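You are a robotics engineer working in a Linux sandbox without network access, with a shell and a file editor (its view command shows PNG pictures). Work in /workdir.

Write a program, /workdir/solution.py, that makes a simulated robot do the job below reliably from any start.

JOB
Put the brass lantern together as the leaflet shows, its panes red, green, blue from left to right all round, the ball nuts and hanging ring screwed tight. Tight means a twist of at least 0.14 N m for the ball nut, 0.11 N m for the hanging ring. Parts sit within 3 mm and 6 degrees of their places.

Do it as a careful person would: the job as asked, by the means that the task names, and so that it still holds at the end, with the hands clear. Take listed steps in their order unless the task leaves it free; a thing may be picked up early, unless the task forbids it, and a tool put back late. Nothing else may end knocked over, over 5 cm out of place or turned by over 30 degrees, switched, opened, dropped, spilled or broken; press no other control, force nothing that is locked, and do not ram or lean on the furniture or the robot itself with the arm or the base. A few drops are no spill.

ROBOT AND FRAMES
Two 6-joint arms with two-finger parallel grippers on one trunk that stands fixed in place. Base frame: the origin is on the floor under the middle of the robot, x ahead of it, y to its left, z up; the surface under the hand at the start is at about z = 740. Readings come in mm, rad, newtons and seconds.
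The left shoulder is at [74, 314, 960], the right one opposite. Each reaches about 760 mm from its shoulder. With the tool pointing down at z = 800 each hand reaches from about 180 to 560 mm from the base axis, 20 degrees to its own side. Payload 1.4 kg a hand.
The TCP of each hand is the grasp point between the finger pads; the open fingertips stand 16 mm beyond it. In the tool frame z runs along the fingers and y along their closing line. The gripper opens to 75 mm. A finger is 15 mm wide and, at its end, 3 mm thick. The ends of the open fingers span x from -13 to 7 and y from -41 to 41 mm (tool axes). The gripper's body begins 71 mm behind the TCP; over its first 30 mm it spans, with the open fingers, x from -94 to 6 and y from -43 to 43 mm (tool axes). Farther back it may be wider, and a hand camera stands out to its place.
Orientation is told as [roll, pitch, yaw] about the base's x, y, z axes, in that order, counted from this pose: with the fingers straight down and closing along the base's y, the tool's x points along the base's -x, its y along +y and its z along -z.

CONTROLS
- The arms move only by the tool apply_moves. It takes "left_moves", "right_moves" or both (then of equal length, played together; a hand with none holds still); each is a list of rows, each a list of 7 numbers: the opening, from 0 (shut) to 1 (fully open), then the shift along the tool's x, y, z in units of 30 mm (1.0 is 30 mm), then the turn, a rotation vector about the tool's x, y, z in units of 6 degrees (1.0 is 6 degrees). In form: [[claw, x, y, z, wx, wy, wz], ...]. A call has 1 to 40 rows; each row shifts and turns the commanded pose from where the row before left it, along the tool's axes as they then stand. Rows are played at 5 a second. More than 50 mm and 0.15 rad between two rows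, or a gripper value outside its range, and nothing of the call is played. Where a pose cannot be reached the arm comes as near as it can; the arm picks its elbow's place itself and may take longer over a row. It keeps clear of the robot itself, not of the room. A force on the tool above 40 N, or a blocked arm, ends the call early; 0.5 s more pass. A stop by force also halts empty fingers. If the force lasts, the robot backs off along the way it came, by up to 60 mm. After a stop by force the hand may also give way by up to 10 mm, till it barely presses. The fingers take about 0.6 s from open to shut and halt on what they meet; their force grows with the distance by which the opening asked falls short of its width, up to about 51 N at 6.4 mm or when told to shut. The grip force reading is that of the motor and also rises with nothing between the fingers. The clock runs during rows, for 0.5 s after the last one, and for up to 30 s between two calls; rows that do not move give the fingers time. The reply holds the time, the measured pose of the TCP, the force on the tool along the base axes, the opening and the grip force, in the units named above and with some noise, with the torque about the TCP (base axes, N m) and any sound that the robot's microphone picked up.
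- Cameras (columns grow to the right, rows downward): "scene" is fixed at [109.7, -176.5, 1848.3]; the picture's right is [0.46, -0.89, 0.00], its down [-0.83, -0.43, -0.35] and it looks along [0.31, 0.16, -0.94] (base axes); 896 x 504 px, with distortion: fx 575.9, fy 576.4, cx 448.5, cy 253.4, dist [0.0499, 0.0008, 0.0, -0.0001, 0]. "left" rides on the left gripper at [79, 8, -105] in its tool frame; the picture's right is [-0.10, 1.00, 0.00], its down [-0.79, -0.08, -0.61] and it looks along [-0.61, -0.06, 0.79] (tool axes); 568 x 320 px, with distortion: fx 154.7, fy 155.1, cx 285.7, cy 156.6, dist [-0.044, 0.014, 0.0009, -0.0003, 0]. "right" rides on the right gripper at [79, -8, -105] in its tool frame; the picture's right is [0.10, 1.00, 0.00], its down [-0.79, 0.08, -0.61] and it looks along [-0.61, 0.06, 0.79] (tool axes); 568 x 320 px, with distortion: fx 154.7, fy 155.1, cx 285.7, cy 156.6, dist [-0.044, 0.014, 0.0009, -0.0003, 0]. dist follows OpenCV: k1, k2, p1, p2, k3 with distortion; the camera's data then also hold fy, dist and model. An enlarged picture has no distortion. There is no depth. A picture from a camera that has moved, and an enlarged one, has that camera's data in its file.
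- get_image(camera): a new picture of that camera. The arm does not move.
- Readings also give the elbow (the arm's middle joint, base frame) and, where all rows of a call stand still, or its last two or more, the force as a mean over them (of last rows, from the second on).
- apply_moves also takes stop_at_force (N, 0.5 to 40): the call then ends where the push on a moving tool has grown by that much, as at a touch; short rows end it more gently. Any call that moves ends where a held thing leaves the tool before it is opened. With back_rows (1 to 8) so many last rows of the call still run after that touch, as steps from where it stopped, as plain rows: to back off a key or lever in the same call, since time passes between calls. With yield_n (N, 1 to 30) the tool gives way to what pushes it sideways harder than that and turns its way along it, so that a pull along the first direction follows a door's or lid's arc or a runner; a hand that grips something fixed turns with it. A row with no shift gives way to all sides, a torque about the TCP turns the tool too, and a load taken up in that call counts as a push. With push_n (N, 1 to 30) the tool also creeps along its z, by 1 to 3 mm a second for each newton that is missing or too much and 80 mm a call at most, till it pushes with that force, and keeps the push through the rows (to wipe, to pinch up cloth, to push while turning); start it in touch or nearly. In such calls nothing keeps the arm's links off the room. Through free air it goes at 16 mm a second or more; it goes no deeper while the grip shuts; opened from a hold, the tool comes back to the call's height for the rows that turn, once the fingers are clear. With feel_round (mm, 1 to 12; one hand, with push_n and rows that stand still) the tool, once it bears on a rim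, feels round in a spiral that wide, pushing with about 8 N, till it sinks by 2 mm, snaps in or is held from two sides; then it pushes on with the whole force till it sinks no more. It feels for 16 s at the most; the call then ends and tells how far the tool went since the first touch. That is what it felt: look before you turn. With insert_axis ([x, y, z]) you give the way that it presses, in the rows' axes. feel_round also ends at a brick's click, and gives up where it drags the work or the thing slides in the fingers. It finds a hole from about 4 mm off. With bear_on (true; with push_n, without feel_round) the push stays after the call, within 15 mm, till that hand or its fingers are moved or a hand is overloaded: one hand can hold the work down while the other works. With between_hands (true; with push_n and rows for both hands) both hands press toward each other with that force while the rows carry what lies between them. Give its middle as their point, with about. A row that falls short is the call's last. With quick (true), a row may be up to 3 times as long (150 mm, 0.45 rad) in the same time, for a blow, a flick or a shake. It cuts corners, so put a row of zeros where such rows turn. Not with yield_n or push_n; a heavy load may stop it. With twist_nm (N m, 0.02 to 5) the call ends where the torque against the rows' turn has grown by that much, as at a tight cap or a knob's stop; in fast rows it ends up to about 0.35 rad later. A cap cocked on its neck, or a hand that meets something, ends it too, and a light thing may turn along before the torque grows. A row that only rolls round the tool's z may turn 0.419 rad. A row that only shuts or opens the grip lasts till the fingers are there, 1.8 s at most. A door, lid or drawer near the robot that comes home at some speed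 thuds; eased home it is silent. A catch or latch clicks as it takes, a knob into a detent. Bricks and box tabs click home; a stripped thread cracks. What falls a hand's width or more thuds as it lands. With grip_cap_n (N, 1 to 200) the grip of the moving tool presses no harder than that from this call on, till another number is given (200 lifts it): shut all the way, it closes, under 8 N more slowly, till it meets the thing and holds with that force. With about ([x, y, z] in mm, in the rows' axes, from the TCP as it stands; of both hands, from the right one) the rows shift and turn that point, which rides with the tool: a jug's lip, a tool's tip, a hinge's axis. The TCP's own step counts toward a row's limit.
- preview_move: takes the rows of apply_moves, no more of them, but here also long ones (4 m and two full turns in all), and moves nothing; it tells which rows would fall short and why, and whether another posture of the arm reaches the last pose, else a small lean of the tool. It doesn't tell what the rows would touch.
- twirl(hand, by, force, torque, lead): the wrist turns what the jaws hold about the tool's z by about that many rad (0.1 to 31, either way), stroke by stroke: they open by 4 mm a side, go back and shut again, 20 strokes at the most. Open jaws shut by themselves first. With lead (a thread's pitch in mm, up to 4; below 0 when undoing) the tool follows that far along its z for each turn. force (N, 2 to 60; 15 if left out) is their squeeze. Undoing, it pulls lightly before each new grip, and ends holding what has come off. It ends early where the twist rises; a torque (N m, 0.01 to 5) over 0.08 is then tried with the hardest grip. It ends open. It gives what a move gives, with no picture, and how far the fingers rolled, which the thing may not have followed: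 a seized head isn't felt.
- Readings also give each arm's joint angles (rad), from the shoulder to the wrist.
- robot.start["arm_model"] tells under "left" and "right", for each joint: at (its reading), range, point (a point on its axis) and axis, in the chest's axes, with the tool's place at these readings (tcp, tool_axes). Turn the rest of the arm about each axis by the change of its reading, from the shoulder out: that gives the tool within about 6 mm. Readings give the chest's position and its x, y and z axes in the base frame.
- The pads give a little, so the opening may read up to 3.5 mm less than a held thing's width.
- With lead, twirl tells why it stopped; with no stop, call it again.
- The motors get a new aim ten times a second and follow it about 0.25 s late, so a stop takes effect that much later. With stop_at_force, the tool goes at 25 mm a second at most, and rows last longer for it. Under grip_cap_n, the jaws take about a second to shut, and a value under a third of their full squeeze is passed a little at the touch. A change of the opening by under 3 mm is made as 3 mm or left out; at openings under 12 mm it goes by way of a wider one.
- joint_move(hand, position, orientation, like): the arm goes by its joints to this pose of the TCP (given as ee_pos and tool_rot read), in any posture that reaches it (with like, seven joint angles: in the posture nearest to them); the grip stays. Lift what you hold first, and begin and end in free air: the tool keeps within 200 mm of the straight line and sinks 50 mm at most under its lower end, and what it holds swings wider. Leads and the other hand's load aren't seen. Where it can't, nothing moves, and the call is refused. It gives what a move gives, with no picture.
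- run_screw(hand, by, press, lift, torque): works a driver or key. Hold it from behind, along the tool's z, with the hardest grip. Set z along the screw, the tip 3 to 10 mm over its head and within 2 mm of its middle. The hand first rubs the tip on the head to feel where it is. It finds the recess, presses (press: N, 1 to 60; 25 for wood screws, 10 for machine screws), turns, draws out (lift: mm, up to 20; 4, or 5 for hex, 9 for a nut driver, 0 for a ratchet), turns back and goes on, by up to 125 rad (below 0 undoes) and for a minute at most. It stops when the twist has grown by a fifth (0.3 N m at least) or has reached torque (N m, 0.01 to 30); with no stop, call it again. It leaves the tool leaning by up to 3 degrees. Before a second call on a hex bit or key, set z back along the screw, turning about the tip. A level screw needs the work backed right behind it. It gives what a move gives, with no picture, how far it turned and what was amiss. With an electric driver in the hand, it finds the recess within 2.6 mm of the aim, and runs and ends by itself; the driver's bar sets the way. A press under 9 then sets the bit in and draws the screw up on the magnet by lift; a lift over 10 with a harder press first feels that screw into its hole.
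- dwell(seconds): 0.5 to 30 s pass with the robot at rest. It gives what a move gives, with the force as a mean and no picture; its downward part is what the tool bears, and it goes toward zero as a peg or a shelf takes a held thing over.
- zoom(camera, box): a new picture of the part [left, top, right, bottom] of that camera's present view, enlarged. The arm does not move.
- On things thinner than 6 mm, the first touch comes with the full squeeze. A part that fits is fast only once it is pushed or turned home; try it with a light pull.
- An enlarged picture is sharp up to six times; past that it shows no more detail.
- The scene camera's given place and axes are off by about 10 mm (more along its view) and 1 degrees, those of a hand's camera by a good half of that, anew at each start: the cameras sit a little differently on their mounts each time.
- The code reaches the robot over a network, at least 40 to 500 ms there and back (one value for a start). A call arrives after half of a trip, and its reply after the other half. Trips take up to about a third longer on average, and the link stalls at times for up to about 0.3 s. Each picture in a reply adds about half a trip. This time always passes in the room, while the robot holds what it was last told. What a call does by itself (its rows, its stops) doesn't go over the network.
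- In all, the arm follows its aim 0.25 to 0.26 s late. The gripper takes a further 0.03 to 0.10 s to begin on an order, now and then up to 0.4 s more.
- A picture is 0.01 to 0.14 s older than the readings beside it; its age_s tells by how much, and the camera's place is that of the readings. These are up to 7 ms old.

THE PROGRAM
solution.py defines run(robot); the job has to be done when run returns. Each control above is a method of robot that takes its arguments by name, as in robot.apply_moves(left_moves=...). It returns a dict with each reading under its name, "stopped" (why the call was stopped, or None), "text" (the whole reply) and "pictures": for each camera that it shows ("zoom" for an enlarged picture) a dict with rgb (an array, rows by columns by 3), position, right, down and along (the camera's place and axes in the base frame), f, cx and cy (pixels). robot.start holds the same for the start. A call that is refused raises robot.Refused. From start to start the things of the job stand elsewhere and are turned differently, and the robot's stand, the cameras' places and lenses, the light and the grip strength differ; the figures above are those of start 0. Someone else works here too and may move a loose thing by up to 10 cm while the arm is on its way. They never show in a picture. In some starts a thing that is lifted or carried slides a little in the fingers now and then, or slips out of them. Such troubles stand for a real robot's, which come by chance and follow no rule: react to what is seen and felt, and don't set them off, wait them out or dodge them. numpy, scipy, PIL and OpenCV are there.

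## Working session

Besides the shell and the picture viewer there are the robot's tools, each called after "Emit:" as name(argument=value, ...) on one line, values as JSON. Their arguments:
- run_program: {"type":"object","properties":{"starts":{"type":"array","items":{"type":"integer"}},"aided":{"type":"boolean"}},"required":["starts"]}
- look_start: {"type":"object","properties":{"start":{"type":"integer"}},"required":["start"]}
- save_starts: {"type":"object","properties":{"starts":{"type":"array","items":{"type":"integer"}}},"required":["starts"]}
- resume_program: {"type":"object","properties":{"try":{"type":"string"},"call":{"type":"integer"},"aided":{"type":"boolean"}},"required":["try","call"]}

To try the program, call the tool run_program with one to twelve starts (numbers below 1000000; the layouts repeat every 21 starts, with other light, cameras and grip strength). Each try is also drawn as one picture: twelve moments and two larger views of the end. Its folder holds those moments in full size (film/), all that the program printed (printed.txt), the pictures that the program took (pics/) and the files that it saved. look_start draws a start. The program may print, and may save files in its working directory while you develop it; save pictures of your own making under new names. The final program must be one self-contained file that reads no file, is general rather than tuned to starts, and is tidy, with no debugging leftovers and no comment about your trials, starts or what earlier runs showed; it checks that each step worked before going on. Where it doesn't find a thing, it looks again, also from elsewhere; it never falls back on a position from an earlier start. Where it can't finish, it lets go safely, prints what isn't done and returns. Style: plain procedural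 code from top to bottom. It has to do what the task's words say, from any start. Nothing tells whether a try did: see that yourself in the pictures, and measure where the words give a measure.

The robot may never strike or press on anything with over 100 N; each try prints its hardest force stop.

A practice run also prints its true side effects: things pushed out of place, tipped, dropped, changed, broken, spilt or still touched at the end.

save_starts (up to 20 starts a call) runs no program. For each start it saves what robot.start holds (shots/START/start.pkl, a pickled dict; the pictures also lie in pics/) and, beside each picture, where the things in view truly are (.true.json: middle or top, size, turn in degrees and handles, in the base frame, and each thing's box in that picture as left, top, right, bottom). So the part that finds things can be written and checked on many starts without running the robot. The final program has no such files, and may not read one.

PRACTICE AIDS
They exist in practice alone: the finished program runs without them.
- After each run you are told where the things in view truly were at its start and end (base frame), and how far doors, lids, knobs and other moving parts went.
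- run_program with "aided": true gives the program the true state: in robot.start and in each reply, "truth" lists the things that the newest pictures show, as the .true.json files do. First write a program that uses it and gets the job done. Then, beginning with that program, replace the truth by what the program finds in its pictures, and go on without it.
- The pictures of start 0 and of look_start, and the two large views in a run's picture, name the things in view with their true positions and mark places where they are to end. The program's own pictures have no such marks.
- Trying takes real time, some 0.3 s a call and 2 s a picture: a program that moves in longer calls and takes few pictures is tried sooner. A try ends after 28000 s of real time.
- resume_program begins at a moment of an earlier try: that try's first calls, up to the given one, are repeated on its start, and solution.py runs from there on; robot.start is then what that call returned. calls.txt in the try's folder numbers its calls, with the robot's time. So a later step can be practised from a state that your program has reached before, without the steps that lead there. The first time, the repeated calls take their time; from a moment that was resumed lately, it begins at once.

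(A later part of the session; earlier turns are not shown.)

```bash
cd /workdir; cat dev/src/50_vision.py dev/src/60_find.py
```

```text
# ---------------------------------------------------------------- pictures

def camera_pose(hand, q, errors=None):
    errors = arms[hand]['errors'] if errors is None else errors
    return true_links(hand, q, errors)[2] @ arms[hand]['mount'] @ twist(errors[12:])


def lens_of(picture):
    return np.array([[picture['f'], 0, picture['cx']], [0, picture.get('fy') or picture['f'], picture['cy']], [0, 0, 1]])


def project(lens, local):
    return local[..., :2] / np.maximum(local[..., 2:], 1e-3) * np.diag(lens)[:2] + lens[:2, 2]


def tints_of(rgb):
    """Log ratios of red to green and of green to blue."""
    logs = np.log(cv2.GaussianBlur(rgb.astype(np.float32), (0, 0), 1.0) + 6)
    return logs[..., :2] - logs[..., 1:]


def above(values, level):
    return np.clip((values - level) / 0.16 + 0.5, 0, 1)


def make_view(hand, picture):
    """A picture made ready for fitting: its edge features, colour masks and what the grippers hide."""
    logs = np.log(cv2.GaussianBlur(picture['rgb'].astype(np.float32), (0, 0), 0.7) + 25)
    tints = tints_of(picture['rgb']) - arms[hand]['wood']
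    red, yellow = tints[..., 0], tints[..., 1]
    masks = {'brass': above(yellow, 0.2) * above(red, -0.15), 'pink': above(red, 0.12) * above(-yellow, 0.24),
             'red': above(red - 0.3 * yellow, 0.13) * above(-yellow, -0.15) * above(yellow, -0.45),
             'green': above(0.5 * yellow - red, 0.16) * above(yellow, -0.3) * above(-red, 0.1),
             'blue': above(-yellow, 0.42) * above(-red, 0.05)}
    blinds = []
    for owner in SIDE:
        tool, half = tool_pose(owner), gap(owner) / 2
        finger = FINGER_BLIND['faces'] + Y * half
        faces = np.concatenate([finger, finger[:, ::-1] * (1, -1, 1), BODY_BLIND['faces']])
        blinds.append(apply(tool, faces))
    q = read_joints(hand)
    view = {'hand': hand, 'q': q, 'camera': camera_pose(hand, q), 'lens': lens_of(picture), 'tints': tints,
            'features': 2 * logs - logs.mean(2, keepdims=True), 'blinds': np.concatenate(blinds)}
    seen = 1 - cover(view, view['blinds'])
    view['masks'] = {name: ((mask - 0.5) * seen).astype(np.float32) for name, mask in masks.items()}
    return view


def cover(view, faces):
    """Mask of the pixels that the faces cover."""
    mask = np.zeros(view['tints'].shape[:2], np.uint8)
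    local = apply(inv(view['camera']), faces)
    for corners in project(view['lens'], local[local[..., 2].min(1) > 10]):
        cv2.fillConvexPoly(mask, corners.round().astype(np.int32), 1)
    return mask


def snap(hand, target, radius):
    """An enlarged view that holds a ball of this radius round the target."""
    whole = arms[hand]['picture']
    size = np.array(whole['rgb'].shape[1::-1], float)
    local = apply(inv(camera_pose(hand, read_joints(hand))), [target])
    middle = cv2.projectPoints(local, np.zeros(3), np.zeros(3), lens_of(whole), np.array(whole['dist'], float))[0].ravel()
    half = size * np.clip(whole['f'] * radius * norm(local) / local[0, 2] ** 2 / size[1], 1 / 12, 0.49)
    middle = np.clip(middle, half, size - half)
    reply = call('zoom', camera=hand, box=np.r_[middle - half, middle + half].tolist())
    return make_view(hand, reply['pictures']['zoom'])


def pointing(direction):
    """Turn(s) that take z into the direction."""
    return spin(unit(np.cross(Z, direction)), np.arccos(np.clip(direction[..., 2], -1, 1)))


def take_viewpoint(hand, target, distance, side, spread=0.35, unlike=(), margin=20.0, ignore=(), keep_off=()):
    """Moves the camera to about that distance and side of the target, with the fingers out of the way."""
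    random, count = job['random'], 2500
    sides = unit(unit(np.asarray(side, float)) + random.normal(size=(count, 3)) * spread)
    distances = distance * random.uniform(0.9, 1.35, count)
    rays = unit(np.c_[random.uniform(-0.38, -0.24, count), random.uniform(-0.4, 0.4, count), np.ones(count)])
    eyes = target + sides * distances[:, None]
    tools = at(eyes) @ pointing(-sides) @ spin(Z, random.uniform(-PI, PI, count)) @ inv(pointing(rays))
    tools = tools @ at(-arms[hand]['mount'][:3, 3])
    q = joints_for(hand, tools)
    costs = norm(sides - unit(np.asarray(side, float)), axis=1) * 0.5 / spread + 2 * distances / distance
    costs += 0.4 * abs(q - arms[hand]['goal']).max(1)
    if len(unlike):
        costs -= 3 * norm((q[:, None] - unlike) * (1, 1, 1, 1, 1, 0.6), axis=2).min(1)
    sight = target + sides[:, None] * np.linspace(25, 0.7 * distance, 7)[:, None]
    costs += np.clip(15 - distance_to(obstacles(hand, ignore), sight).min(1), 0, 25) / 10
    blocks = np.array([*obstacles(hand), *keep_off])
    crowded = distance_to(blocks, apply(tools, [(0, 0, 0), (85, 0, -118), (-44, 0, -110)])).min(1) < margin + 20
    best = np.argsort(costs + 100 * (leeway(q) < 0) + 10 * crowded)[:300]
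    tools, q = tools[best], q[best]
    costs = costs[best] + penalties(hand, tools[:, None], gap(hand), blocks, margin, margin + 10, load=load_points(hand))
    for _ in range(4):
        if costs.min() < np.inf and travel(hand, tools[costs.argmin()]):
            return True
        costs += 3 * (norm(q - q[costs.argmin()], axis=1) < 0.5)
    return False


# ---------------------------------------------------------------- fitting models to pictures

def hidden(points, faces):
    """Which points lie behind one of the faces; both are given in the camera's axes."""
    volume = (faces[:, 0] * np.cross(faces[:, 1], faces[:, 2])).sum(1)
    facing = (volume < -1e-6) & (faces[..., 2].max(1) > 0)
    faces, volume = faces[facing], volume[facing, None]
    points = (points - 0.6 * unit(points)).astype(np.float32)
    a, b, c = (points @ (np.cross(faces[:, k - 1], faces[:, k]) / volume).T.astype(np.float32) for k in range(3))
    return ((np.minimum(np.minimum(a, b), c) > 0) & (a + b + c > 1)).any(1)


def outline(model, pose, spacing, creases=True):
    """Points along the edges that the model shows at this pose in the camera's axes, and their directions."""
    facing = (model['normals'] * (inv(pose)[:3, 3] - model['edges'][:, :1])).sum(2) > 0
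    edges = apply(pose, model['edges'][(facing[:, 0] != facing[:, 1]) | (model['sharp'] & facing.all(1) & creases)])
    spans = edges[:, 1] - edges[:, 0]
    marks = np.r_[0, np.cumsum(norm(np.cross(spans, unit(edges[:, 0])), axis=1) + 1e-9)]
    spots = np.arange(spacing / 2, marks[-1], spacing)
    index = np.searchsorted(marks, spots, 'right') - 1
    shares = (spots - marks[index]) / np.diff(marks)[index]
    return edges[index, 0] + spans[index] * shares[:, None], spans[index]


def sample(image, pixels):
    pixels = pixels.astype(np.float32)
    return cv2.remap(image, pixels[..., 0], pixels[..., 1], cv2.INTER_LINEAR)


def probes(view, part, pose, inset):
    """Points of the part's body, points just inside its silhouette and points just outside, in its own axes."""
    model, local = GLASS if part['kind'] == 'pane' else MODELS[part['kind']], inv(view['camera']) @ pose
    points, spans = outline(model, local, SIZE[part['kind']] / 9, creases=False)
    steps = inset * unit(np.cross(points, spans))
    faces = apply(local, model['faces'])
    left, right = hidden(9 * (points + steps), faces), hidden(9 * (points - steps), faces)
    steps *= np.where(left, 1, -1)[:, None]
    inner, outer = (apply(inv(local), (points + sign * steps)[left != right]) for sign in (1, -1))
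    middles = model['faces'].mean(1)
    areas = np.cumsum(norm(np.cross(*np.diff(model['faces'], axis=1).swapaxes(0, 1)), axis=1))
    return middles[np.searchsorted(areas, np.linspace(0.02, 0.98, 16) * areas[-1])], inner, outer


def mask_mean(view, part, poses, points):
    pixels = project(view['lens'], apply(inv(view['camera']) @ poses, points))
    return sample(view['masks'][part['colour']], pixels).mean(-1) if len(points) else np.zeros(len(poses))


def contrast(view, part, poses, points):
    """How well the part's silhouette at each of the poses matches its colour in the picture, up to 1."""
    body, inner, outer = (mask_mean(view, part, poses, each) for each in points)
    return 0.4 * body + 0.7 * inner - 0.9 * outer


def scan(view, part, middle, reach, rests, step=4.0):
    """Tries the resting poses all over a disc of the table; gives the likely poses, the best first."""
    x, y = combos(*[np.arange(-reach, reach + 1, step)] * 2)
    places = at(np.c_[x + middle[0], y + middle[1], 0 * x][np.hypot(x, y) <= reach])
    found, scores = [np.zeros((0, 4, 4))], [[]]
    for rest in rests:
        points = probes(view, part, shift(middle[0], middle[1]) @ rest, 2.5)
        poses = places[mask_mean(view, part, places, apply(rest, points[0])) > 0.15] @ rest
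        if len(poses):
            score = contrast(view, part, poses, points)
            best = np.argsort(-score)[:40]
            found.append(poses[best])
            scores.append(score[best])
    return np.concatenate(found)[np.argsort(-np.concatenate(scores))]


def climb(views, part, pose, spread, rounds=7):
    """Improves the silhouette's match by ever finer random steps about the part's middle."""
    middle, score = shift(z=HEIGHT[part['kind']] / 2), 0.0
    for stage in range(rounds):
        if stage % 3 == 0:
            points = [probes(view, part, pose, 2.5 - 0.2 * stage) for view in views]
        steps = job['random'].normal(size=(200, 6)) * spread * 0.7 ** stage
        steps[0] = 0
        pivot = at((pose @ middle)[:3, 3])
        poses = pivot @ twist(steps) @ inv(pivot) @ pose
        scores = np.mean([contrast(view, part, poses, each) for view, each in zip(views, points)], 0)
        pose, score = pivot @ twist(steps[np.argsort(-scores)[:8]].mean(0)) @ inv(pivot) @ pose, scores.max()
    return pose, score


def edge_samples(view, camera, model, pose, faces, width):
    """Visible points on the model's edges, how a push moves them across, and the picture's edges near them."""
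    lens, local = view['lens'], inv(camera) @ pose
    points, spans = outline(model, local, 5 * norm(local[:3, 3]) / lens[0, 0])
    pixels = project(lens, points)
    keep = (pixels > 4).all(1) & (pixels < np.array(view['tints'].shape[1::-1]) - 5).all(1) & (points[:, 2] > 20)
    keep[keep] = ~hidden(points[keep], faces)
    points, pixels = points[keep], pixels[keep]
    if not keep.any():
        return np.zeros((0, 3)), np.zeros((0, 3)), np.zeros((0, 1)), np.zeros((0, 1))
    planes = np.cross(points, spans[keep])
    planes /= norm(planes[:, :2], axis=1, keepdims=True) + 1e-9
    across, steps = planes[:, None, :2], np.arange(-width - 2, width + 3)[:, None]
    profile = np.mean([sample(view['features'], pixels[:, None] + across * steps + along * across[..., ::-1] * (1, -1))
                       for along in (-1.5, 0, 1.5)], 0)
    slope = norm(profile[:, 2:] - profile[:, :-2], axis=2)
    before, here, after = slope[:, :-2], slope[:, 1:-1], slope[:, 2:]
    peaks = (here > before) & (here >= after) & (here > 0.05)
    offsets = steps[2:-2, 0] + peaks * 0.5 * (before - after) / np.minimum(before - 2 * here + after, -1e-6)
    pushes = planes * lens[0, 0] / points[:, 2:] @ camera[:3, :3].T
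    return apply(camera, points), pushes, offsets, peaks * here ** 2 / (here ** 2 + 0.04)


def shift_to_edges(view, model, pose, reach):
    """The shift across the line of sight, up to reach, that lays most of the model's edges on the picture's."""
    camera = view['camera']
    width = int(1.5 * reach * view['lens'][0, 0] / norm((pose - camera)[:3, 3])) + 3
    faces = apply(inv(camera), np.concatenate([apply(pose, model['faces']), view['blinds']]))
    _, pushes, _, weights = edge_samples(view, camera, model, pose, faces, width)
    if len(pushes) < 10:
        return np.zeros(3)
    x, y = combos(*[np.linspace(-reach, reach, 41)] * 2)
    shifts = np.c_[x, y] @ camera[:3, :2].T
    columns = np.clip((pushes @ shifts.T).round().astype(int) + width, 0, 2 * width)
    votes = np.take_along_axis(cv2.GaussianBlur(weights, (9, 1), 1.5), columns, 1).sum(0)
    return shifts[(votes * (1 - 0.1 * (np.hypot(x, y) / reach) ** 2)).argmax()]


def body(model, pose, pivot, slack, turn):
    """Something to fit: it may shift by about slack and turn by about turn, in the axes of the pivot."""
    return {'model': model, 'pose': pose, 'pivot': pivot, 'sigma': np.r_[slack * np.ones(3), turn * np.ones(3)]}


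def fit(views, bodies, blurs=(3, 2, 1.4, 1), shakes=None):
    """Lays the bodies' edges on those in all views. Moves the bodies, and notes how well each is borne out."""
    shakes = shakes or [0.5] * len(views)
    nodes = bodies + [body(None, view['camera'], view['camera'], shake, shake * 0.2 * DEG) for view, shake in zip(views, shakes)]
    prior = np.concatenate([node['sigma'] for node in nodes]) ** -2.0
    state = np.zeros((len(nodes), 6))
    for blur in blurs:
        poses = [node['pivot'] @ twist(six) @ inv(node['pivot']) @ node['pose'] for node, six in zip(nodes, state)]
        solids = np.concatenate([apply(pose, each['model']['faces']) for each, pose in zip(bodies, poses)])
        terms = []
        for eye, view in enumerate(views, len(bodies)):
            faces = np.concatenate([apply(inv(poses[eye]), solids), apply(inv(view['camera']), view['blinds'])])
            for index, each in enumerate(bodies):
                points, pushes, offsets, weights = edge_samples(view, poses[eye], each['model'], poses[index], faces, int(3 * blur) + 2)
                slopes = np.zeros((len(points), len(nodes), 6))
                for node, sign in ((index, 1), (eye, -1)):
                    pivot = nodes[node]['pivot'] @ at(state[node, :3])
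                    local = sign * pushes @ pivot[:3, :3]
                    slopes[:, node] = np.c_[local, np.cross(apply(inv(pivot), points), local)]
                terms.append((index, slopes.reshape(len(points), state.size), offsets, weights))
        step = np.zeros(state.size)
        for _ in range(6):
            normal, pull, support = np.diag(prior), -prior * (state.ravel() + step), [[] for _ in bodies]
            for index, slopes, offsets, weights in terms:
                misses = offsets - (slopes @ step)[:, None]
                shares = weights * np.exp(-0.5 * (misses / blur) ** 2)
                shares /= shares.sum(1, keepdims=True) + 0.25
                normal += slopes.T @ (slopes * shares.sum(1, keepdims=True)) / (2 * blur ** 2)
                pull += slopes.T @ (shares * misses).sum(1) / (2 * blur ** 2)
                support[index].append(shares.sum(1))
            step += np.linalg.solve(normal, pull)
        state += step.reshape(-1, 6)
    for each, six, values in zip(bodies, state, support):
        each['pose'] = each['pivot'] @ twist(six) @ inv(each['pivot']) @ each['pose']
        each['score'] = sum(map(sum, values)) / (sum(map(len, values)) + 10)
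        each['scores'] = [sum(value) / (len(value) + 10) for value in values]


def loose_body(kind, pose, slack=4.0, turn=5 * DEG):
    turns = turn * np.array([1, 1, 0.001 if kind in ROUND else 1])
    return body(MODELS[kind], pose, pose @ shift(z=HEIGHT[kind] / 2), slack, turns)


def with_holes_right(views, kind, pose):
    """Of the two turns that a hexagon allows, the one in which the studs or their holes show in the pictures."""
    marks, support = MARKS[kind], []
    for turned in (pose, pose @ CORNERS[1]):
        values = []
        for view in views:
            faces = apply(inv(view['camera']), np.concatenate([apply(turned, MODELS[kind]['faces']), view['blinds']]))
            _, _, offsets, weights = edge_samples(view, view['camera'], marks, turned, faces, 4)
            values.extend((weights * (abs(offsets) < 2.5)).max(1))
        support.append(sum(values) / (len(values) + 5))
    return pose @ CORNERS[int(support[1] > support[0])]


# ---------------------------------------------------------------- calibrating the arms on the frame

ERROR_SIZES = np.r_[np.array([1.5, 1.5, 1.5, 4, 2, 1.5]) * DEG, 12, 12, 6, np.array([0.5, 0.5, 0.3]) * DEG,
                    5, 5, 5, [0.5 * DEG] * 3]
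FRAME_MIDDLE = shift(z=80)


def on_table(x, y, yaw):
    return shift(x, y, TABLE) @ spin(Z, yaw)


def middle_of(part):
    return (pose_of(part) @ shift(z=HEIGHT[part['kind']] / 2))[:3, 3]


def calibrate():
    """Finds the errors of both arms, and the frame's places, that explain all sightings of the frame."""
    sightings = job['sightings']

    def misfit(values):
        errors, places = values[:36].reshape(2, 18), values[36:].reshape(-1, 3)
        misses = [errors.ravel()]
        for hand, own in zip(SIDE, errors * ERROR_SIZES):
            if sightings[hand]:
                q, seen, stage = (np.array(column) for column in zip(*sightings[hand]))
                miss = inv(on_table(*places[stage].T) @ FRAME_MIDDLE) @ camera_pose(hand, q, own) @ seen @ FRAME_MIDDLE
                misses.append((untwist(miss) / np.repeat([0.7, 0.15 * DEG], 3)).ravel())
        return np.concatenate(misses)

    guess = np.r_[np.ravel([arms[hand]['errors'] / ERROR_SIZES for hand in SIDE]), np.ravel(job['places'])]
    values = least_squares(misfit, guess, loss='soft_l1', f_scale=2, x_scale='jac', max_nfev=25).x
    for hand, own in zip(SIDE, values[:36].reshape(2, 18)):
        arms[hand]['errors'] = own * ERROR_SIZES
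    job['places'] = list(values[36:].reshape(-1, 3))
    job['frame']['pose'] = on_table(*job['places'][-1])


def lantern():
    """The model of the frame with all that is built into it."""
    return joined(MODELS['frame'], *[moved(MODELS[part['kind']], part['seat']) for part in job['parts'] if 'seat' in part])


def match_frame(view, middle, reach, yaws):
    """The frame's pose as this view alone shows it, or None."""
    best = None
    poses = scan(view, job['frame'], middle, reach, on_table(0, 0, yaws), step=5.0)
    for pose in poses[:30:10]:
        pose, _ = climb([view], job['frame'], pose, np.r_[5, 5, 5, [2.5 * DEG] * 3], rounds=9)
        found = body(lantern(), pose, pose @ FRAME_MIDDLE, 10.0, 5 * DEG)
        fit([view], [found], shakes=[0.01])
        if best is None or found['score'] > best['score']:
            best = found
        if best['score'] > 0.52:
            break
    return best['pose'] if best and best['score'] > 0.42 else None


def find_frame():
    """Looks over the table with either hand until the frame shows."""
    for hand, x, y in (('left', 490, 0), ('right', 490, 0), ('left', 350, 150), ('right', 450, -250), ('left', 490, 250)) * 2:
        spot = np.array([x, y, TABLE + 60])
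        if arms[hand]['part'] is None and take_viewpoint(hand, spot, 380, (-0.5, 0.4 * SIDE[hand], 0.8), margin=40):
            pose = match_frame(snap(hand, spot, 230), spot, 220, around(48)[:8])
            if pose is not None:
                before = job['frame'].get('pose', pose)
                pose = max(pose @ CORNERS, key=lambda turned: turned[:3, 0] @ before[:3, 0])
                job['frame']['pose'], job['studs known'] = pose, False
                job['parts'][:1] = [job['frame']]
                return
        park(hand)
    raise RuntimeError('the frame was not found')


def sight_frame(hand, count):
    """Takes views of the frame from postures that differ as much as they can, and calibrates on them."""
    frame, sightings, views = job['frame'], job['sightings'][hand], []
    for _ in range(count + 4):
        if len(views) == count:
            break
        middle, known = middle_of(frame), len(sightings) >= 3
        side = unit(shoulder(hand)[:3, 3] - middle) + Z * 0.6
        if not take_viewpoint(hand, middle, 280, side, 0.6, [q for q, _, _ in sightings], 25 if known else 40, [frame]):
            continue
        view = snap(hand, middle, 105 if known and views else 135)
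        yaw = heading_of(frame['pose'][:3, 0])
        reach, yaws = (20, np.arange(-2, 3) * 4 * DEG) if known and views else (90, np.arange(-4, 4) * 7.5 * DEG)
        pose = match_frame(view, middle, reach, yaw + yaws)
        if pose is not None:
            sightings.append((view['q'], inv(view['camera']) @ pose, len(job['places']) - 1))
            views.append(view)
            calibrate()
    if len(views) < max(count - 2, 1):
        return False
    for view, (_, seen, _) in zip(views, sightings[-len(views):]):
        set_camera(view, frame['pose'] @ inv(seen))
    if not job['studs known']:
        turned = with_holes_right(views, 'frame', frame['pose'])
        job['places'][-1][2], job['studs known'] = heading_of(turned[:3, 0]), True
        frame['pose'] = turned
    del sightings[-len(views):]
    for view in views:
        set_camera(view, camera_pose(hand, view['q']))
        found = body(lantern(), frame['pose'], frame['pose'] @ FRAME_MIDDLE, 4.0, 5 * DEG)
        fit([view], [found], shakes=[0.01])
        sightings.append((view['q'], inv(view['camera']) @ found['pose'], len(job['places']) - 1))
    calibrate()
    return True


def set_camera(view, camera):
    view.update(camera=camera, blinds=apply(camera @ inv(view['camera']), view['blinds']))


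def park(hand):
    travel(hand, shift(260, 420 * SIDE[hand], 975) @ DOWN)


def set_up(robot):
    job.update(robot=robot, readings=robot.start, parts=[], places=[], sightings={hand: [] for hand in SIDE},
               frame={'kind': 'frame', 'colour': 'brass'}, random=np.random.default_rng(0),
               room=[block(400, 900, 0, 900, shift(570)), block(200, 900, 0, 1100, shift(850))])
    job['studs known'] = False
    for hand in SIDE:
        picture = robot.start['pictures'][hand]
        camera = at(picture['position'])
        camera[:3, :3] = Rotation.from_matrix(np.c_[picture['right'], picture['down'], picture['along']]).as_matrix()
        x, y = combos(np.linspace(220, 380, 15), np.linspace(100, 500, 25) * SIDE[hand])
        pixels = project(lens_of(picture), apply(inv(camera), np.c_[x, y, 0 * x + TABLE]))
        wood = np.median(sample(tints_of(picture['rgb']), pixels[None])[0], axis=0)
        arms[hand] = {'errors': np.zeros(18), 'mount': inv(read_pose(hand)) @ camera, 'picture': picture,
                      'wood': wood, 'opening': 75.0, 'part': None}
        restart(hand)


# ---------------------------------------------------------------- finding the loose parts

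PARTS = ([('crown', 'brass'), ('dome', 'brass'), ('cup', 'brass'), ('candle', 'pink')]
         + [('pane', colour) for colour in ('red', 'green', 'blue')] * 2 + [('ring', 'brass')] + [('nut', 'brass')] * 3)
# The ways a part may rest: its tilt in degrees, its roll about its own axis, the headings to try, its lowest point.
RESTS = {
    'crown': [(0, 0, around(36)[:6], 14)],
    'dome': [(0, 0, around(24)[:4], 5)],
    'cup': [(0, 0, [0], 5)],
    'candle': [(0, 0, [0], 4), (90, 0, around(16), 4)],
    'pane': [(0, 0, around(24)[:12], 8)],
    'ring': [(0, 0, around(16)[:8], 4), (102, 90, around(24), 3), (95, 65, around(24), 1), (95, 115, around(24), 1)],
    'nut': [(0, 0, [0], 4), (88, 0, around(16), 4), (112, 0, around(16), 3)],
}
WOBBLE = {'pane': (1, 1, 5), 'crown': (2, 2, 4), 'nut': (10, 10, 10), 'ring': (10, 10, 10)}


def grounded(kind, poses, level):
    """The poses, with the part's middle over the origin and its lowest point at that level."""
    corners = apply(poses, MODELS[kind]['faces'].reshape(-1, 3))
    middles = apply(poses, [Z * HEIGHT[kind] / 2])[..., 0, :]
    return shift(-middles[..., 0], -middles[..., 1], level - corners[..., 2].min(-1)) @ poses


def rests_of(kind):
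    return [grounded(kind, spin(Z, headings) @ spin(Y, tilt * DEG) @ spin(Z, roll * DEG), TABLE + level)
            for tilt, roll, headings, level in RESTS[kind]]


def mask_out(views, part):
    """Takes the pixels of a known part out of the search for others."""
    for view in views:
        seen = 1 - cv2.dilate(cover(view, apply(pose_of(part), MODELS[part['kind']]['faces'])), np.ones((3, 3)))
        for mask in view['masks'].values():
            mask *= seen


def in_sight(view, part, pose):
    """The share of the part that lies in the picture and is not masked out."""
    points = MODELS[part['kind']]['faces'].mean(1)
    pixels = project(view['lens'], apply(inv(view['camera']) @ pose, points))
    return (sample(view['masks'][part['colour']], pixels[None]) != 0).mean()


def rating(views, part, pose):
    """The part's contrast at this pose, over the views that show it; and those views."""
    shares = [in_sight(view, part, pose) for view in views]
    showing = [view for view, share in zip(views, shares) if share > 0.5]
    total = sum(contrast(view, part, pose[None], probes(view, part, pose, 2.5))[0] for view in showing)
    return total / (sum(share for share in shares if share > 0.5) + 0.3 * (len(views) > 2) + 1e-3), showing


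def match(views, part, spots, reach):
    """Looks for the part near the spots, one for each view. Gives its fitted body, or None."""
    kind, step = part['kind'], 4.0 if reach > 30 else 2.0
    guesses = [(*rating(views, part, pose), pose) for rests in rests_of(kind) for view, spot in zip(views, spots)
               for pose in distinct(scan(view, part, spot, reach, rests, step), kind, 3)]
    climbed = [(0.45, [], None)]
    for score, showing, pose in sorted(guesses, key=lambda guess: -guess[0])[:10]:
        if showing and score > climbed[0][0] - 0.4:
            pose, _ = climb(showing, part, pose, np.r_[3, 3, 3, np.array(WOBBLE.get(kind, (4, 4, 6))) * DEG])
            climbed = sorted(climbed + [(*rating(views, part, pose), pose)], key=lambda guess: -guess[0])
    fitted = []
    for score, showing, pose in climbed[:4]:
        if showing and score > max(climbed[0][0] - 0.15, 0.45):
            found = resting_body(kind, pose, 4.0, 5 * DEG)
            fit(showing, [found], (5, 3, 2, 1.4, 1, 1), [1.0] * len(showing))
            fitted.append((found['score'] + 0.5 * score, found))
    return max(fitted, key=lambda each: each[0], default=(0, None))[1]


def resting_body(kind, pose, slack, turn):
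    """A loose part to fit. The foot of a standing pane is hidden in its holder."""
    found = loose_body(kind, pose, slack, turn)
    if kind == 'pane' and tilt_of(pose) < 0.3:
        upper = MODELS[kind]['edges'][..., 2].max(1) > 5
        found['model'] = {key: value if key == 'faces' else value[upper] for key, value in MODELS[kind].items()}
    return found


def distinct(poses, kind, count):
    """The first poses that are not merely small shifts of earlier ones."""
    kept = []
    ends = apply(poses, [(0, 0, 0), (0, 0, HEIGHT[kind])])
    for _ in range(count):
        if len(poses):
            kept.append(poses[0])
            far = norm(ends - ends[0], axis=2).max(1) > 14
            poses, ends = poses[far], ends[far]
    return kept


def survey(spots, side, parts):
    """Looks at the spots from that side and searches the pictures for the parts. Gives those not found."""
    views, seen = [], []
    for spot in spots:
        hand = 'left' if spot[1] > -30 else 'right'
        if arms[hand]['part'] is None and take_viewpoint(hand, spot, 350, side, 0.2):
            views.append(snap(hand, spot, 125))
            seen.append(spot)
    job['parts'] = [known for known in job['parts'] if not any(known is part for part in parts)]
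    for known in job['parts']:
        mask_out(views, known)
    missing = []
    for part in parts:
        found = match(views, part, seen, 190)
        if found:
            part['pose'] = found['pose']
            job['parts'].append(part)
            mask_out(views, part)
        else:
            missing.append(part)
    return missing


def find_parts(missing):
    for x, side in ((490, (-0.5, 0, 0.85)), (420, (-0.15, 0, 1)), (560, (-0.7, 0, 0.7))):
        if missing:
            missing = survey([np.array([x, y, TABLE + 30]) for y in range(-520, 561, 135)], side, missing)
    if missing:
        raise RuntimeError('not found: ' + ', '.join(part['kind'] for part in missing))


def map_room():
    """Replaces the unknown space over the table by the rack's holders, the leaflet and what lies behind."""
    panes = [part['pose'] for part in job['parts'] if part['kind'] == 'pane']
    x, y = np.median(panes, axis=0)[:2, 3]
    leaflet = shift(x + 115, y - 550, TABLE) @ spin(Y, 22 * DEG) @ shift(100)
    job.update(holders=panes, table_edge=x - 325,
               room=[block(100, 300, 0, 330, leaflet), block(200, 900, 0, 1100, shift(x + 470))]
               + [block(23, 12, 0, 20, pose) for pose in panes])


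def others_masked(view, part):
    for known in job['parts']:
        if known is not part and not any(known is arm['part'] for arm in arms.values()):
            mask_out([view], known)
    return view


def look_at(hand, part, reach):
    """Views from two sides of what lies within reach of the part's place."""
    middle, size, views = middle_of(part), SIZE[part['kind']], []
    toward = unit((shoulder(hand)[:3, 3] - middle) * (1, 1, 0))
    if part['kind'] == 'pane' and tilt_of(part['pose']) < 0.3:
        toward = part['pose'][:3, 1] * np.copysign(1, toward @ part['pose'][:3, 1])
    for turn in np.array([-1, 1]) * job['random'].uniform(0.6, 0.85):
        side = spin(Z, turn)[:3, :3] @ toward + 1.1 * Z
        if take_viewpoint(hand, middle, 165 + size + 0.7 * reach, side, 0.2, ignore=[part]):
            views.append(others_masked(snap(hand, middle, size + min(reach, 130)), part))
    return views


def locate(hand, part):
    """Measures the part from two sides, searching for it if it has moved."""
    for reach in (25, 130, 25, 200, 25, 0, 25, 25):
        if not reach:
            find_parts([part])
            continue
        views = look_at(hand, part, reach)
        found = match(views, part, [middle_of(part)] * 2, reach)
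        if found:
            part['pose'] = found['pose']
            if reach == 25 and found['score'] > 0.45:
                return
    raise RuntimeError('the %s could not be measured' % part['kind'])
```

```bash
cd /workdir; cat dev/src/70_grip.py
```

```text
# ---------------------------------------------------------------- picking and putting down

# The cup is held from inside, told by a width below zero: fingers round it would not pass between the posts.
WIDTH = {'frame': 24.5, 'cup': -29, 'candle': 36, 'pane': 5, 'crown': 28.5, 'dome': 22, 'nut': 21.5, 'ring': 21.5}
SQUEEZE = {'frame': 60, 'cup': 30, 'candle': 30, 'pane': 45, 'crown': 60, 'dome': 60, 'nut': 30, 'ring': 30}
SPARE = 18.0
# Where and how wide a part is gripped to stand it up, and the point of the ring's loop that the fingers must miss.
WAIST = {'ring': (4.5, 21.5), 'nut': (7, 21.5), 'candle': (42, 36), 'cup': (14, 45), 'dome': (79, 22)}
LOOP_FOOT = (0, 0, 16.5)
# The heights over its seat at which a part is steered on the way in.
STAGES = {'cup': (136, 50, 11), 'candle': (134, 26), 'pane': (122, 116), 'crown': (34, 21), 'dome': (42, 13),
          'nut': (18, 13), 'ring': (15, 13)}


def grip_poses(point, yaw, pitch, depth):
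    """Tool poses that put the fingertips that deep past the point. They close level and lean about that line."""
    return point @ spin(Z, yaw) @ spin(Y, pitch) @ DOWN @ shift(1, 0, depth - 16)


def screw_grip(yaw, height=0.0):
    return shift(z=height + 20.0) @ spin(Z, yaw) @ DOWN


def grips_on(kind):
    """The ways to hold a part for setting it in, as tool poses in its axes, and what each costs."""
    if kind == 'pane':
        yaw, pitch, offset = combos([0, PI], np.linspace(-0.7, 0.7, 15), [-4, 0, 4, 8])
        return grip_poses(shift(z=102), yaw, pitch, 8) @ shift(offset), abs(pitch) + 0.03 * abs(offset)
    if kind == 'crown':
        side, yaw, pitch = combos(np.arange(6), [-PI / 2, PI / 2], np.linspace(-0.6, 0.6, 7))
        return grip_poses(SIDES[side] @ shift(52.4, 0, 4), yaw, pitch, 6), 1.5 * abs(pitch)
    if kind in ('nut', 'ring'):
        yaw = around(24 if kind == 'nut' else 2)
        return screw_grip(yaw), 0 * yaw
    if kind == 'cup':
        yaw = around(24)
        return grip_poses(shift(z=24), yaw, -0.25, 6) @ shift(1), 0 * yaw
    height, depth, pitches = {'candle': (57, 6, np.linspace(-0.6, 0.2, 9)), 'dome': (79, 5, np.linspace(-0.9, 0.9, 10))}[kind]
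    yaw, pitch = combos(around(24), pitches)
    return grip_poses(shift(z=height), yaw, pitch, depth), 0.5 * abs(pitch)


def seats_like(kind, seat):
    """All poses in the frame that are as good as this seat."""
    return seat @ spin(Z, around({'pane': 2, 'crown': 3, 'dome': 6}.get(kind, 24)))


def within_reach(hand, seat):
    """The ring's seat, leaning toward the shoulder as little as the wrist needs at that height."""
    pose = job['frame']['pose'] @ seat
    toward = heading_of(apply(inv(pose), [shoulder(hand)[:3, 3]])[0])
    leans = shift(z=9) @ spin(Z, toward) @ spin(Y, np.arange(8) * DEG)
    fits = joints_for(hand, pose @ leans @ screw_grip(PI, 5))[:, 3] < HIGHEST[3] - 0.005
    return seat @ leans[fits.argmax()] @ spin(Z, -toward) @ shift(z=-9)


def hover(kind, seats, height):
    """The pose(s) at that height over the seats. A pane waits inside its slot at first, clear of the studs."""
    inward = 0.27 * (kind == 'pane' and height == STAGES[kind][0])
    return at(-inward * seats[..., :3, 3] * (1, 1, 0)) @ seats @ shift(z=height)


def seat_costs(hand, part, seats, grips, margin=-1):
    """The cost of setting the part in at each of the seats (columns) with each of the grips (rows)."""
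    kind = part['kind']
    way = np.stack([hover(kind, seats, height) for height in (STAGES[kind][0], STAGES[kind][-1], 3)], 1)
    routes = job['frame']['pose'] @ way @ grips[:, None, None]
    _, first, same = np.unique(routes[:, :, 0].reshape(-1, 16).round(2) + 0.0, axis=0, return_index=True, return_inverse=True)
    blocks = obstacles(hand, [part, job['frame']] if kind == 'cup' else [part], False)
    costs = penalties(hand, routes.reshape(-1, 3, 4, 4)[first], abs(WIDTH[kind]) + 3, blocks, margin, 9)
    costs = costs[same.ravel()].reshape(len(grips), len(seats))
    if kind == 'cup':
        heading = heading_of((seats @ grips[:, None])[..., :3, 0])
        costs += np.where(np.cos(6 * heading) > 0.7, 1 - np.cos(3 * heading), np.inf)
    if kind in ('nut', 'ring'):
        costs += abs(SIDE[hand] * joints_for(hand, routes[:, :, 0])[..., 5] - 1) / 3
    return costs


def lowest_point(part):
    return apply(part['pose'], MODELS[part['kind']]['faces'].reshape(-1, 3))[:, 2].min()


def pick_costs(hand, part, grips, width, ignore=()):
    tools = part['pose'] @ grips
    routes = np.stack([tools @ shift(z=-45), tools @ shift(z=-20), tools, shift(z=35) @ tools], 1)
    ground = lowest_point(part) - (8 if part['kind'] == 'crown' else 0)
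    return penalties(hand, routes, abs(width + SPARE), obstacles(hand, [part, *ignore], False), 0, 10, ground)


def holds(hand, part):
    return max(abs(part['width']) - 5, 0.8) < gap(hand) < abs(part['width']) + 4


def shut_on(hand, part):
    set_fingers(hand, 0 if part['width'] > 0 else 8 - part['width'], grip_cap_n=SQUEEZE[part['kind']])
    arms[hand]['part'] = part if holds(hand, part) else None
    return holds(hand, part)


def grasp(hand, part, grip, width):
    """Checks the part's place once more from just before it, and shuts the fingers on it."""
    kind = part['kind']
    set_fingers(hand, abs(width + SPARE))
    if not travel(hand, part['pose'] @ grip @ shift(z=-45)):
        return False
    near = snap(hand, middle_of(part), SIZE[kind] + 20)
    nudge = shift_to_edges(near, resting_body(kind, part['pose'], 1, 1)['model'], part['pose'], 10)
    found = resting_body(kind, at(nudge) @ part['pose'], 2.0, 0.7 * DEG)
    fit([near], [found], shakes=[0.01])
    if found['score'] < 0.42:
        return False
    part.update(pose=found['pose'], grip=grip, width=width)
    tool = part['pose'] @ grip
    take_up_slack(hand)
    if glide(hand, tool @ shift(z=-20)):
        settle(hand, tool @ shift(z=-20))
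        glide(hand, tool, pace=0.2)
        if shut_on(hand, part):
            return True
    let_go(hand, width + SPARE, -45 * tool[:3, 2])
    return False


def let_go(hand, opening, retreat):
    arms[hand]['part'] = None
    set_fingers(hand, abs(opening))
    glide(hand, at(retreat) @ goal_pose(hand))


def lift(hand):
    glide(hand, shift(z=35) @ goal_pose(hand), pace=0.2)
    return still_holds(hand)


def held_pose(hand):
    return tool_pose(hand) @ inv(arms[hand]['part']['grip'])


def still_holds(hand):
    """Tells whether the part is still in the fingers; if not, notes where to look for it."""
    part = arms[hand]['part']
    if part is not None and not holds(hand, part):
        part['pose'], arms[hand]['part'] = shift(*held_pose(hand)[:2, 3], TABLE), None
    return arms[hand]['part'] is not None


def pick_for(hand, part, seat):
    """Picks the part with a grip that lets it be set in. Gives None if there is no such grip."""
    kind = part['kind']
    grips, own_costs = grips_on(kind)
    for skew in np.array([0, 3, -3, 6, -6, 10, -10] if kind == 'pane' else [0]) * DEG:
        skewed = grips @ shift(z=8) @ spin(X, skew) @ shift(z=-8)
        costs = own_costs + pick_costs(hand, part, skewed, WIDTH[kind])
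        best = np.argsort(costs)[:min(np.isfinite(costs).sum(), 120)]
        if len(best):
            costs = costs[best] + seat_costs(hand, part, seats_like(kind, seat), grips[best]).min(1)
            if costs.min() < np.inf:
                choice = best[costs.argmin()]
                held = grasp(hand, part, skewed[choice], WIDTH[kind])
                part['grip'] = grips[choice]
                return held and lift(hand)
    return None


def free_spots(hand, part):
    """The places on the table before this arm that lie farthest from other things."""
    x, y = combos(job['table_edge'] + np.arange(100, 201, 25), SIDE[hand] * np.arange(100, 481, 20))
    spots = np.c_[x, y, 0 * x + TABLE]
    room = distance_to(obstacles(hand, [part], False), spots + 15 * Z)
    merit = np.minimum(room, 130) - 0.3 * abs(norm(spots[:, :2] - shoulder(hand)[:2, 3], axis=1) - 300)
    return np.array(distinct(at(spots[np.argsort(-merit)]), 'nut', 4))


def best_rest(hand, part, grips, costs, width):
    """The grip and the pose in which to put the part down: nearly upright, or else lying handy for a slanting grip."""
    kind, spots, blocks = part['kind'], free_spots(hand, part), obstacles(hand, [part], False)
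    places = (spots[:, None] @ spin(Z, around(12))).reshape(-1, 4, 4)
    slanting = places[:, None] @ grip_poses(shift(12, 0, 10), PI, -0.75, 4) @ shift(z=np.array([-45, 0]))
    handy = np.minimum(penalties(hand, slanting, abs(width + SPARE), blocks, 0, 12), 6)
    tips = np.outer([-1, 1], [0, 9, 18, 100] + [27] * (kind == 'nut')).ravel()[1:] * DEG
    index, tip = combos(np.arange(len(grips)), tips)
    leaning = grounded(kind, spin(grips[index, :3, 1], tip), 1.0)
    leaning = spin(Z, -heading_of(leaning[:, :3, 2])) @ leaning
    usable = np.flatnonzero((leaning @ grips[index])[:, 2, 2] < -0.4)
    choice, place = combos(usable, np.arange(len(places)))
    index, tip, rests = index[choice], abs(tip[choice]), places[place] @ leaning[choice]
    tools = rests @ grips[index]
    routes = np.stack([shift(z=30) @ tools, tools, tools @ shift(z=-45)], 1)
    costs = costs[index] + np.where(tip < 1, 10 * tip, 8 + 2 * handy[place]) + 0.01 * place
    costs += penalties(hand, routes, abs(width + SPARE), blocks, 0, 12)
    if not np.isfinite(costs).any():
        raise RuntimeError('there is no way to put the %s down' % kind)
    return grips[index[costs.argmin()]], rests[costs.argmin()]


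def stand_up(hand, part):
    """Brings a part that lies or is hard to reach to a free spot, as nearly upright as the wrist can turn it."""
    kind, axis = part['kind'], part['pose'][:3, 2]
    if kind not in WAIST:
        raise RuntimeError('the %s cannot be reached' % kind)
    by_loop = kind == 'ring' and abs(part['pose'][2, 0]) < 0.2 and axis[2] < -0.15 and not part.get('slipped')
    height, width = (LOOP[2, 3], 36) if by_loop else WAIST[kind]
    if kind in ROUND and abs(axis[2]) < 0.9:
        part['pose'] = at(part['pose'][:3, 3]) @ spin(Z, heading_of(axis)) @ spin(Y, tilt_of(part['pose']))
    yaws = [-PI / 2, PI / 2] if kind == 'ring' else around(24)
    grips = grip_poses(shift(z=height), *combos(yaws, np.arange(-2.5, 2.51, 0.1)), 4)
    tools = part['pose'] @ grips
    usable = (tools[:, 2, 2] < -0.5) & (abs(tools[:, 2, 1]) < 0.6)
    if kind == 'ring' and not by_loop:
        x, _, z = apply(inv(grips), [LOOP_FOOT])[:, 0].T
        usable &= (x > 9.5) | (x < np.interp(z, FINGER[:, 0], FINGER[:, 1]) - 2)
    grips = grips[usable]
    costs = pick_costs(hand, part, grips, width)
    if not np.isfinite(costs).any():
        small = [each for each in job['parts'] if each['kind'] in ('nut', 'ring') and 'seat' not in each]
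        costs = pick_costs(hand, part, grips, width, small)
    costs += 6 * abs((part['pose'] @ grips)[:, 2, 1])
    grips, costs = grips[costs < np.inf], costs[costs < np.inf]
    if not len(grips):
        raise RuntimeError('the %s cannot be reached' % kind)
    best = np.union1d(np.argsort(costs + 4 * grips[:, 2, 2])[:24], np.argsort(costs)[:8])
    grip, rest = best_rest(hand, part, grips[best], costs[best], width)
    done = grasp(hand, part, grip, width) and lift(hand) and put_down(hand, rest)
    part['slipped'] = by_loop and not done


def put_down(hand, rest):
    part = arms[hand]['part']
    tool = rest @ part['grip']
    if not travel(hand, shift(z=30) @ tool) and holds(hand, part):
        raise RuntimeError('there is no way to put the %s down' % part['kind'])
    if not still_holds(hand):
        return False
    settle(hand, shift(z=30) @ tool)
    glide(hand, shift(z=-2) @ tool, pace=0.15)
    part['pose'] = rest
    let_go(hand, max(part['width'], 36 * (part['kind'] == 'ring'), key=abs) + SPARE, -45 * tool[:3, 2])
    return True


def set_aside(hand):
    """Puts down on a free spot what the hand holds."""
    if still_holds(hand):
        part = arms[hand]['part']
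        put_down(hand, best_rest(hand, part, part['grip'][None], np.zeros(1), part['width'])[1])


# ---------------------------------------------------------------- bringing the frame within reach

def work_place():
    """A free spot where both hands reach over the finished lantern."""
    x, y = combos(max(285, job['table_edge'] + 80) + np.arange(0, 31, 10), np.arange(60, 121, 10))
    blocks = np.array([row for part in job['parts'] if part is not job['frame']
                       for row in placed(BLOCKS[part['kind']], part['pose'])])
    crowding = np.clip(135 - distance_to(blocks, np.c_[x, y, 0 * x + TABLE + 15]), 0, None)
    best = (np.hypot(x - 285, y - 110) + 3 * crowding).argmin()
    return np.array([x[best], y[best], TABLE])


def pull_frame(step):
    """Slides the frame by a post, by that step or as much of it as an arm can."""
    frame, options = job['frame'], []
    post, yaw, pitch = combos(np.arange(6), [0, PI], np.linspace(-1, 1, 21))
    grips = grip_poses(CORNERS[post] @ shift(63.5, 0, 72), yaw, pitch, 12)
    trailing = 1 - (frame['pose'] @ CORNERS[post])[:, :3, 0] @ unit(step)
    for hand in SIDE:
        tools = frame['pose'] @ grips
        costs = trailing + 1.5 * tools[:, :3, 2] @ unit(step) + penalties(hand, tools[:, None] @ shift(z=np.array([-45, -20, 0])), WIDTH['frame'] + SPARE,
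                                     obstacles(hand, (), False), 2, 8)
        for share in (1, 0.7, 0.4):
            routes = at(np.linspace(0, 1.05 * share, 5)[:, None] * step) @ tools[:, None]
            routes = np.concatenate([routes, routes[:, -1:] @ shift(z=-50)], 1)
            total = costs + 5 * (1 - share) + penalties(hand, routes, WIDTH['frame'], obstacles(hand, [frame], False), 8, 25)
            options.append((total.min(), hand, grips[total.argmin()], share))
    cost, hand, grip, share = min(options, key=lambda option: option[0])
    if cost == np.inf:
        raise RuntimeError('the frame cannot be reached')
    park(other(hand))
    if grasp(hand, frame, grip, WIDTH['frame']):
        start = tool_pose(hand)
        for _ in range(3):
            rest = step * share + 8 * unit(step) - (tool_pose(hand) - start)[:3, 3] * (1, 1, 0)
            if norm(rest) < 8 or not glide(hand, at(rest) @ goal_pose(hand), pace=0.25):
                break
        play(hand, paced(hand, np.linspace(arms[hand]['goal'], read_joints(hand), 5), 0.25))
        frame['pose'] = at((tool_pose(hand) - start)[:3, 3] * (1, 1, 0)) @ frame['pose']
        let_go(hand, WIDTH['frame'] + SPARE, -50 * start[:3, 2])
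    follow_frame(hand, 1)


def follow_frame(hand, count):
    """Measures the frame anew after it has been moved."""
    for _ in range(3):
        pose = job['frame']['pose']
        job['places'].append(np.r_[pose[:2, 3], heading_of(pose[:3, 0])])
        if sight_frame(hand, count):
            return
        find_frame()
    raise RuntimeError('the frame could not be measured')


def fetch_frame():
    end = work_place()
    for _ in range(6):
        step = end - job['frame']['pose'][:3, 3]
        if norm(step) < 20:
            break
        pull_frame(step * (1, 0, 0) if step[0] < -60 and abs(step[1]) > 30 else step)
    job['studs known'] = False
    for hand in SIDE:
        park(other(hand))
        if not sight_frame(hand, 4):
            follow_frame(hand, 4)
```

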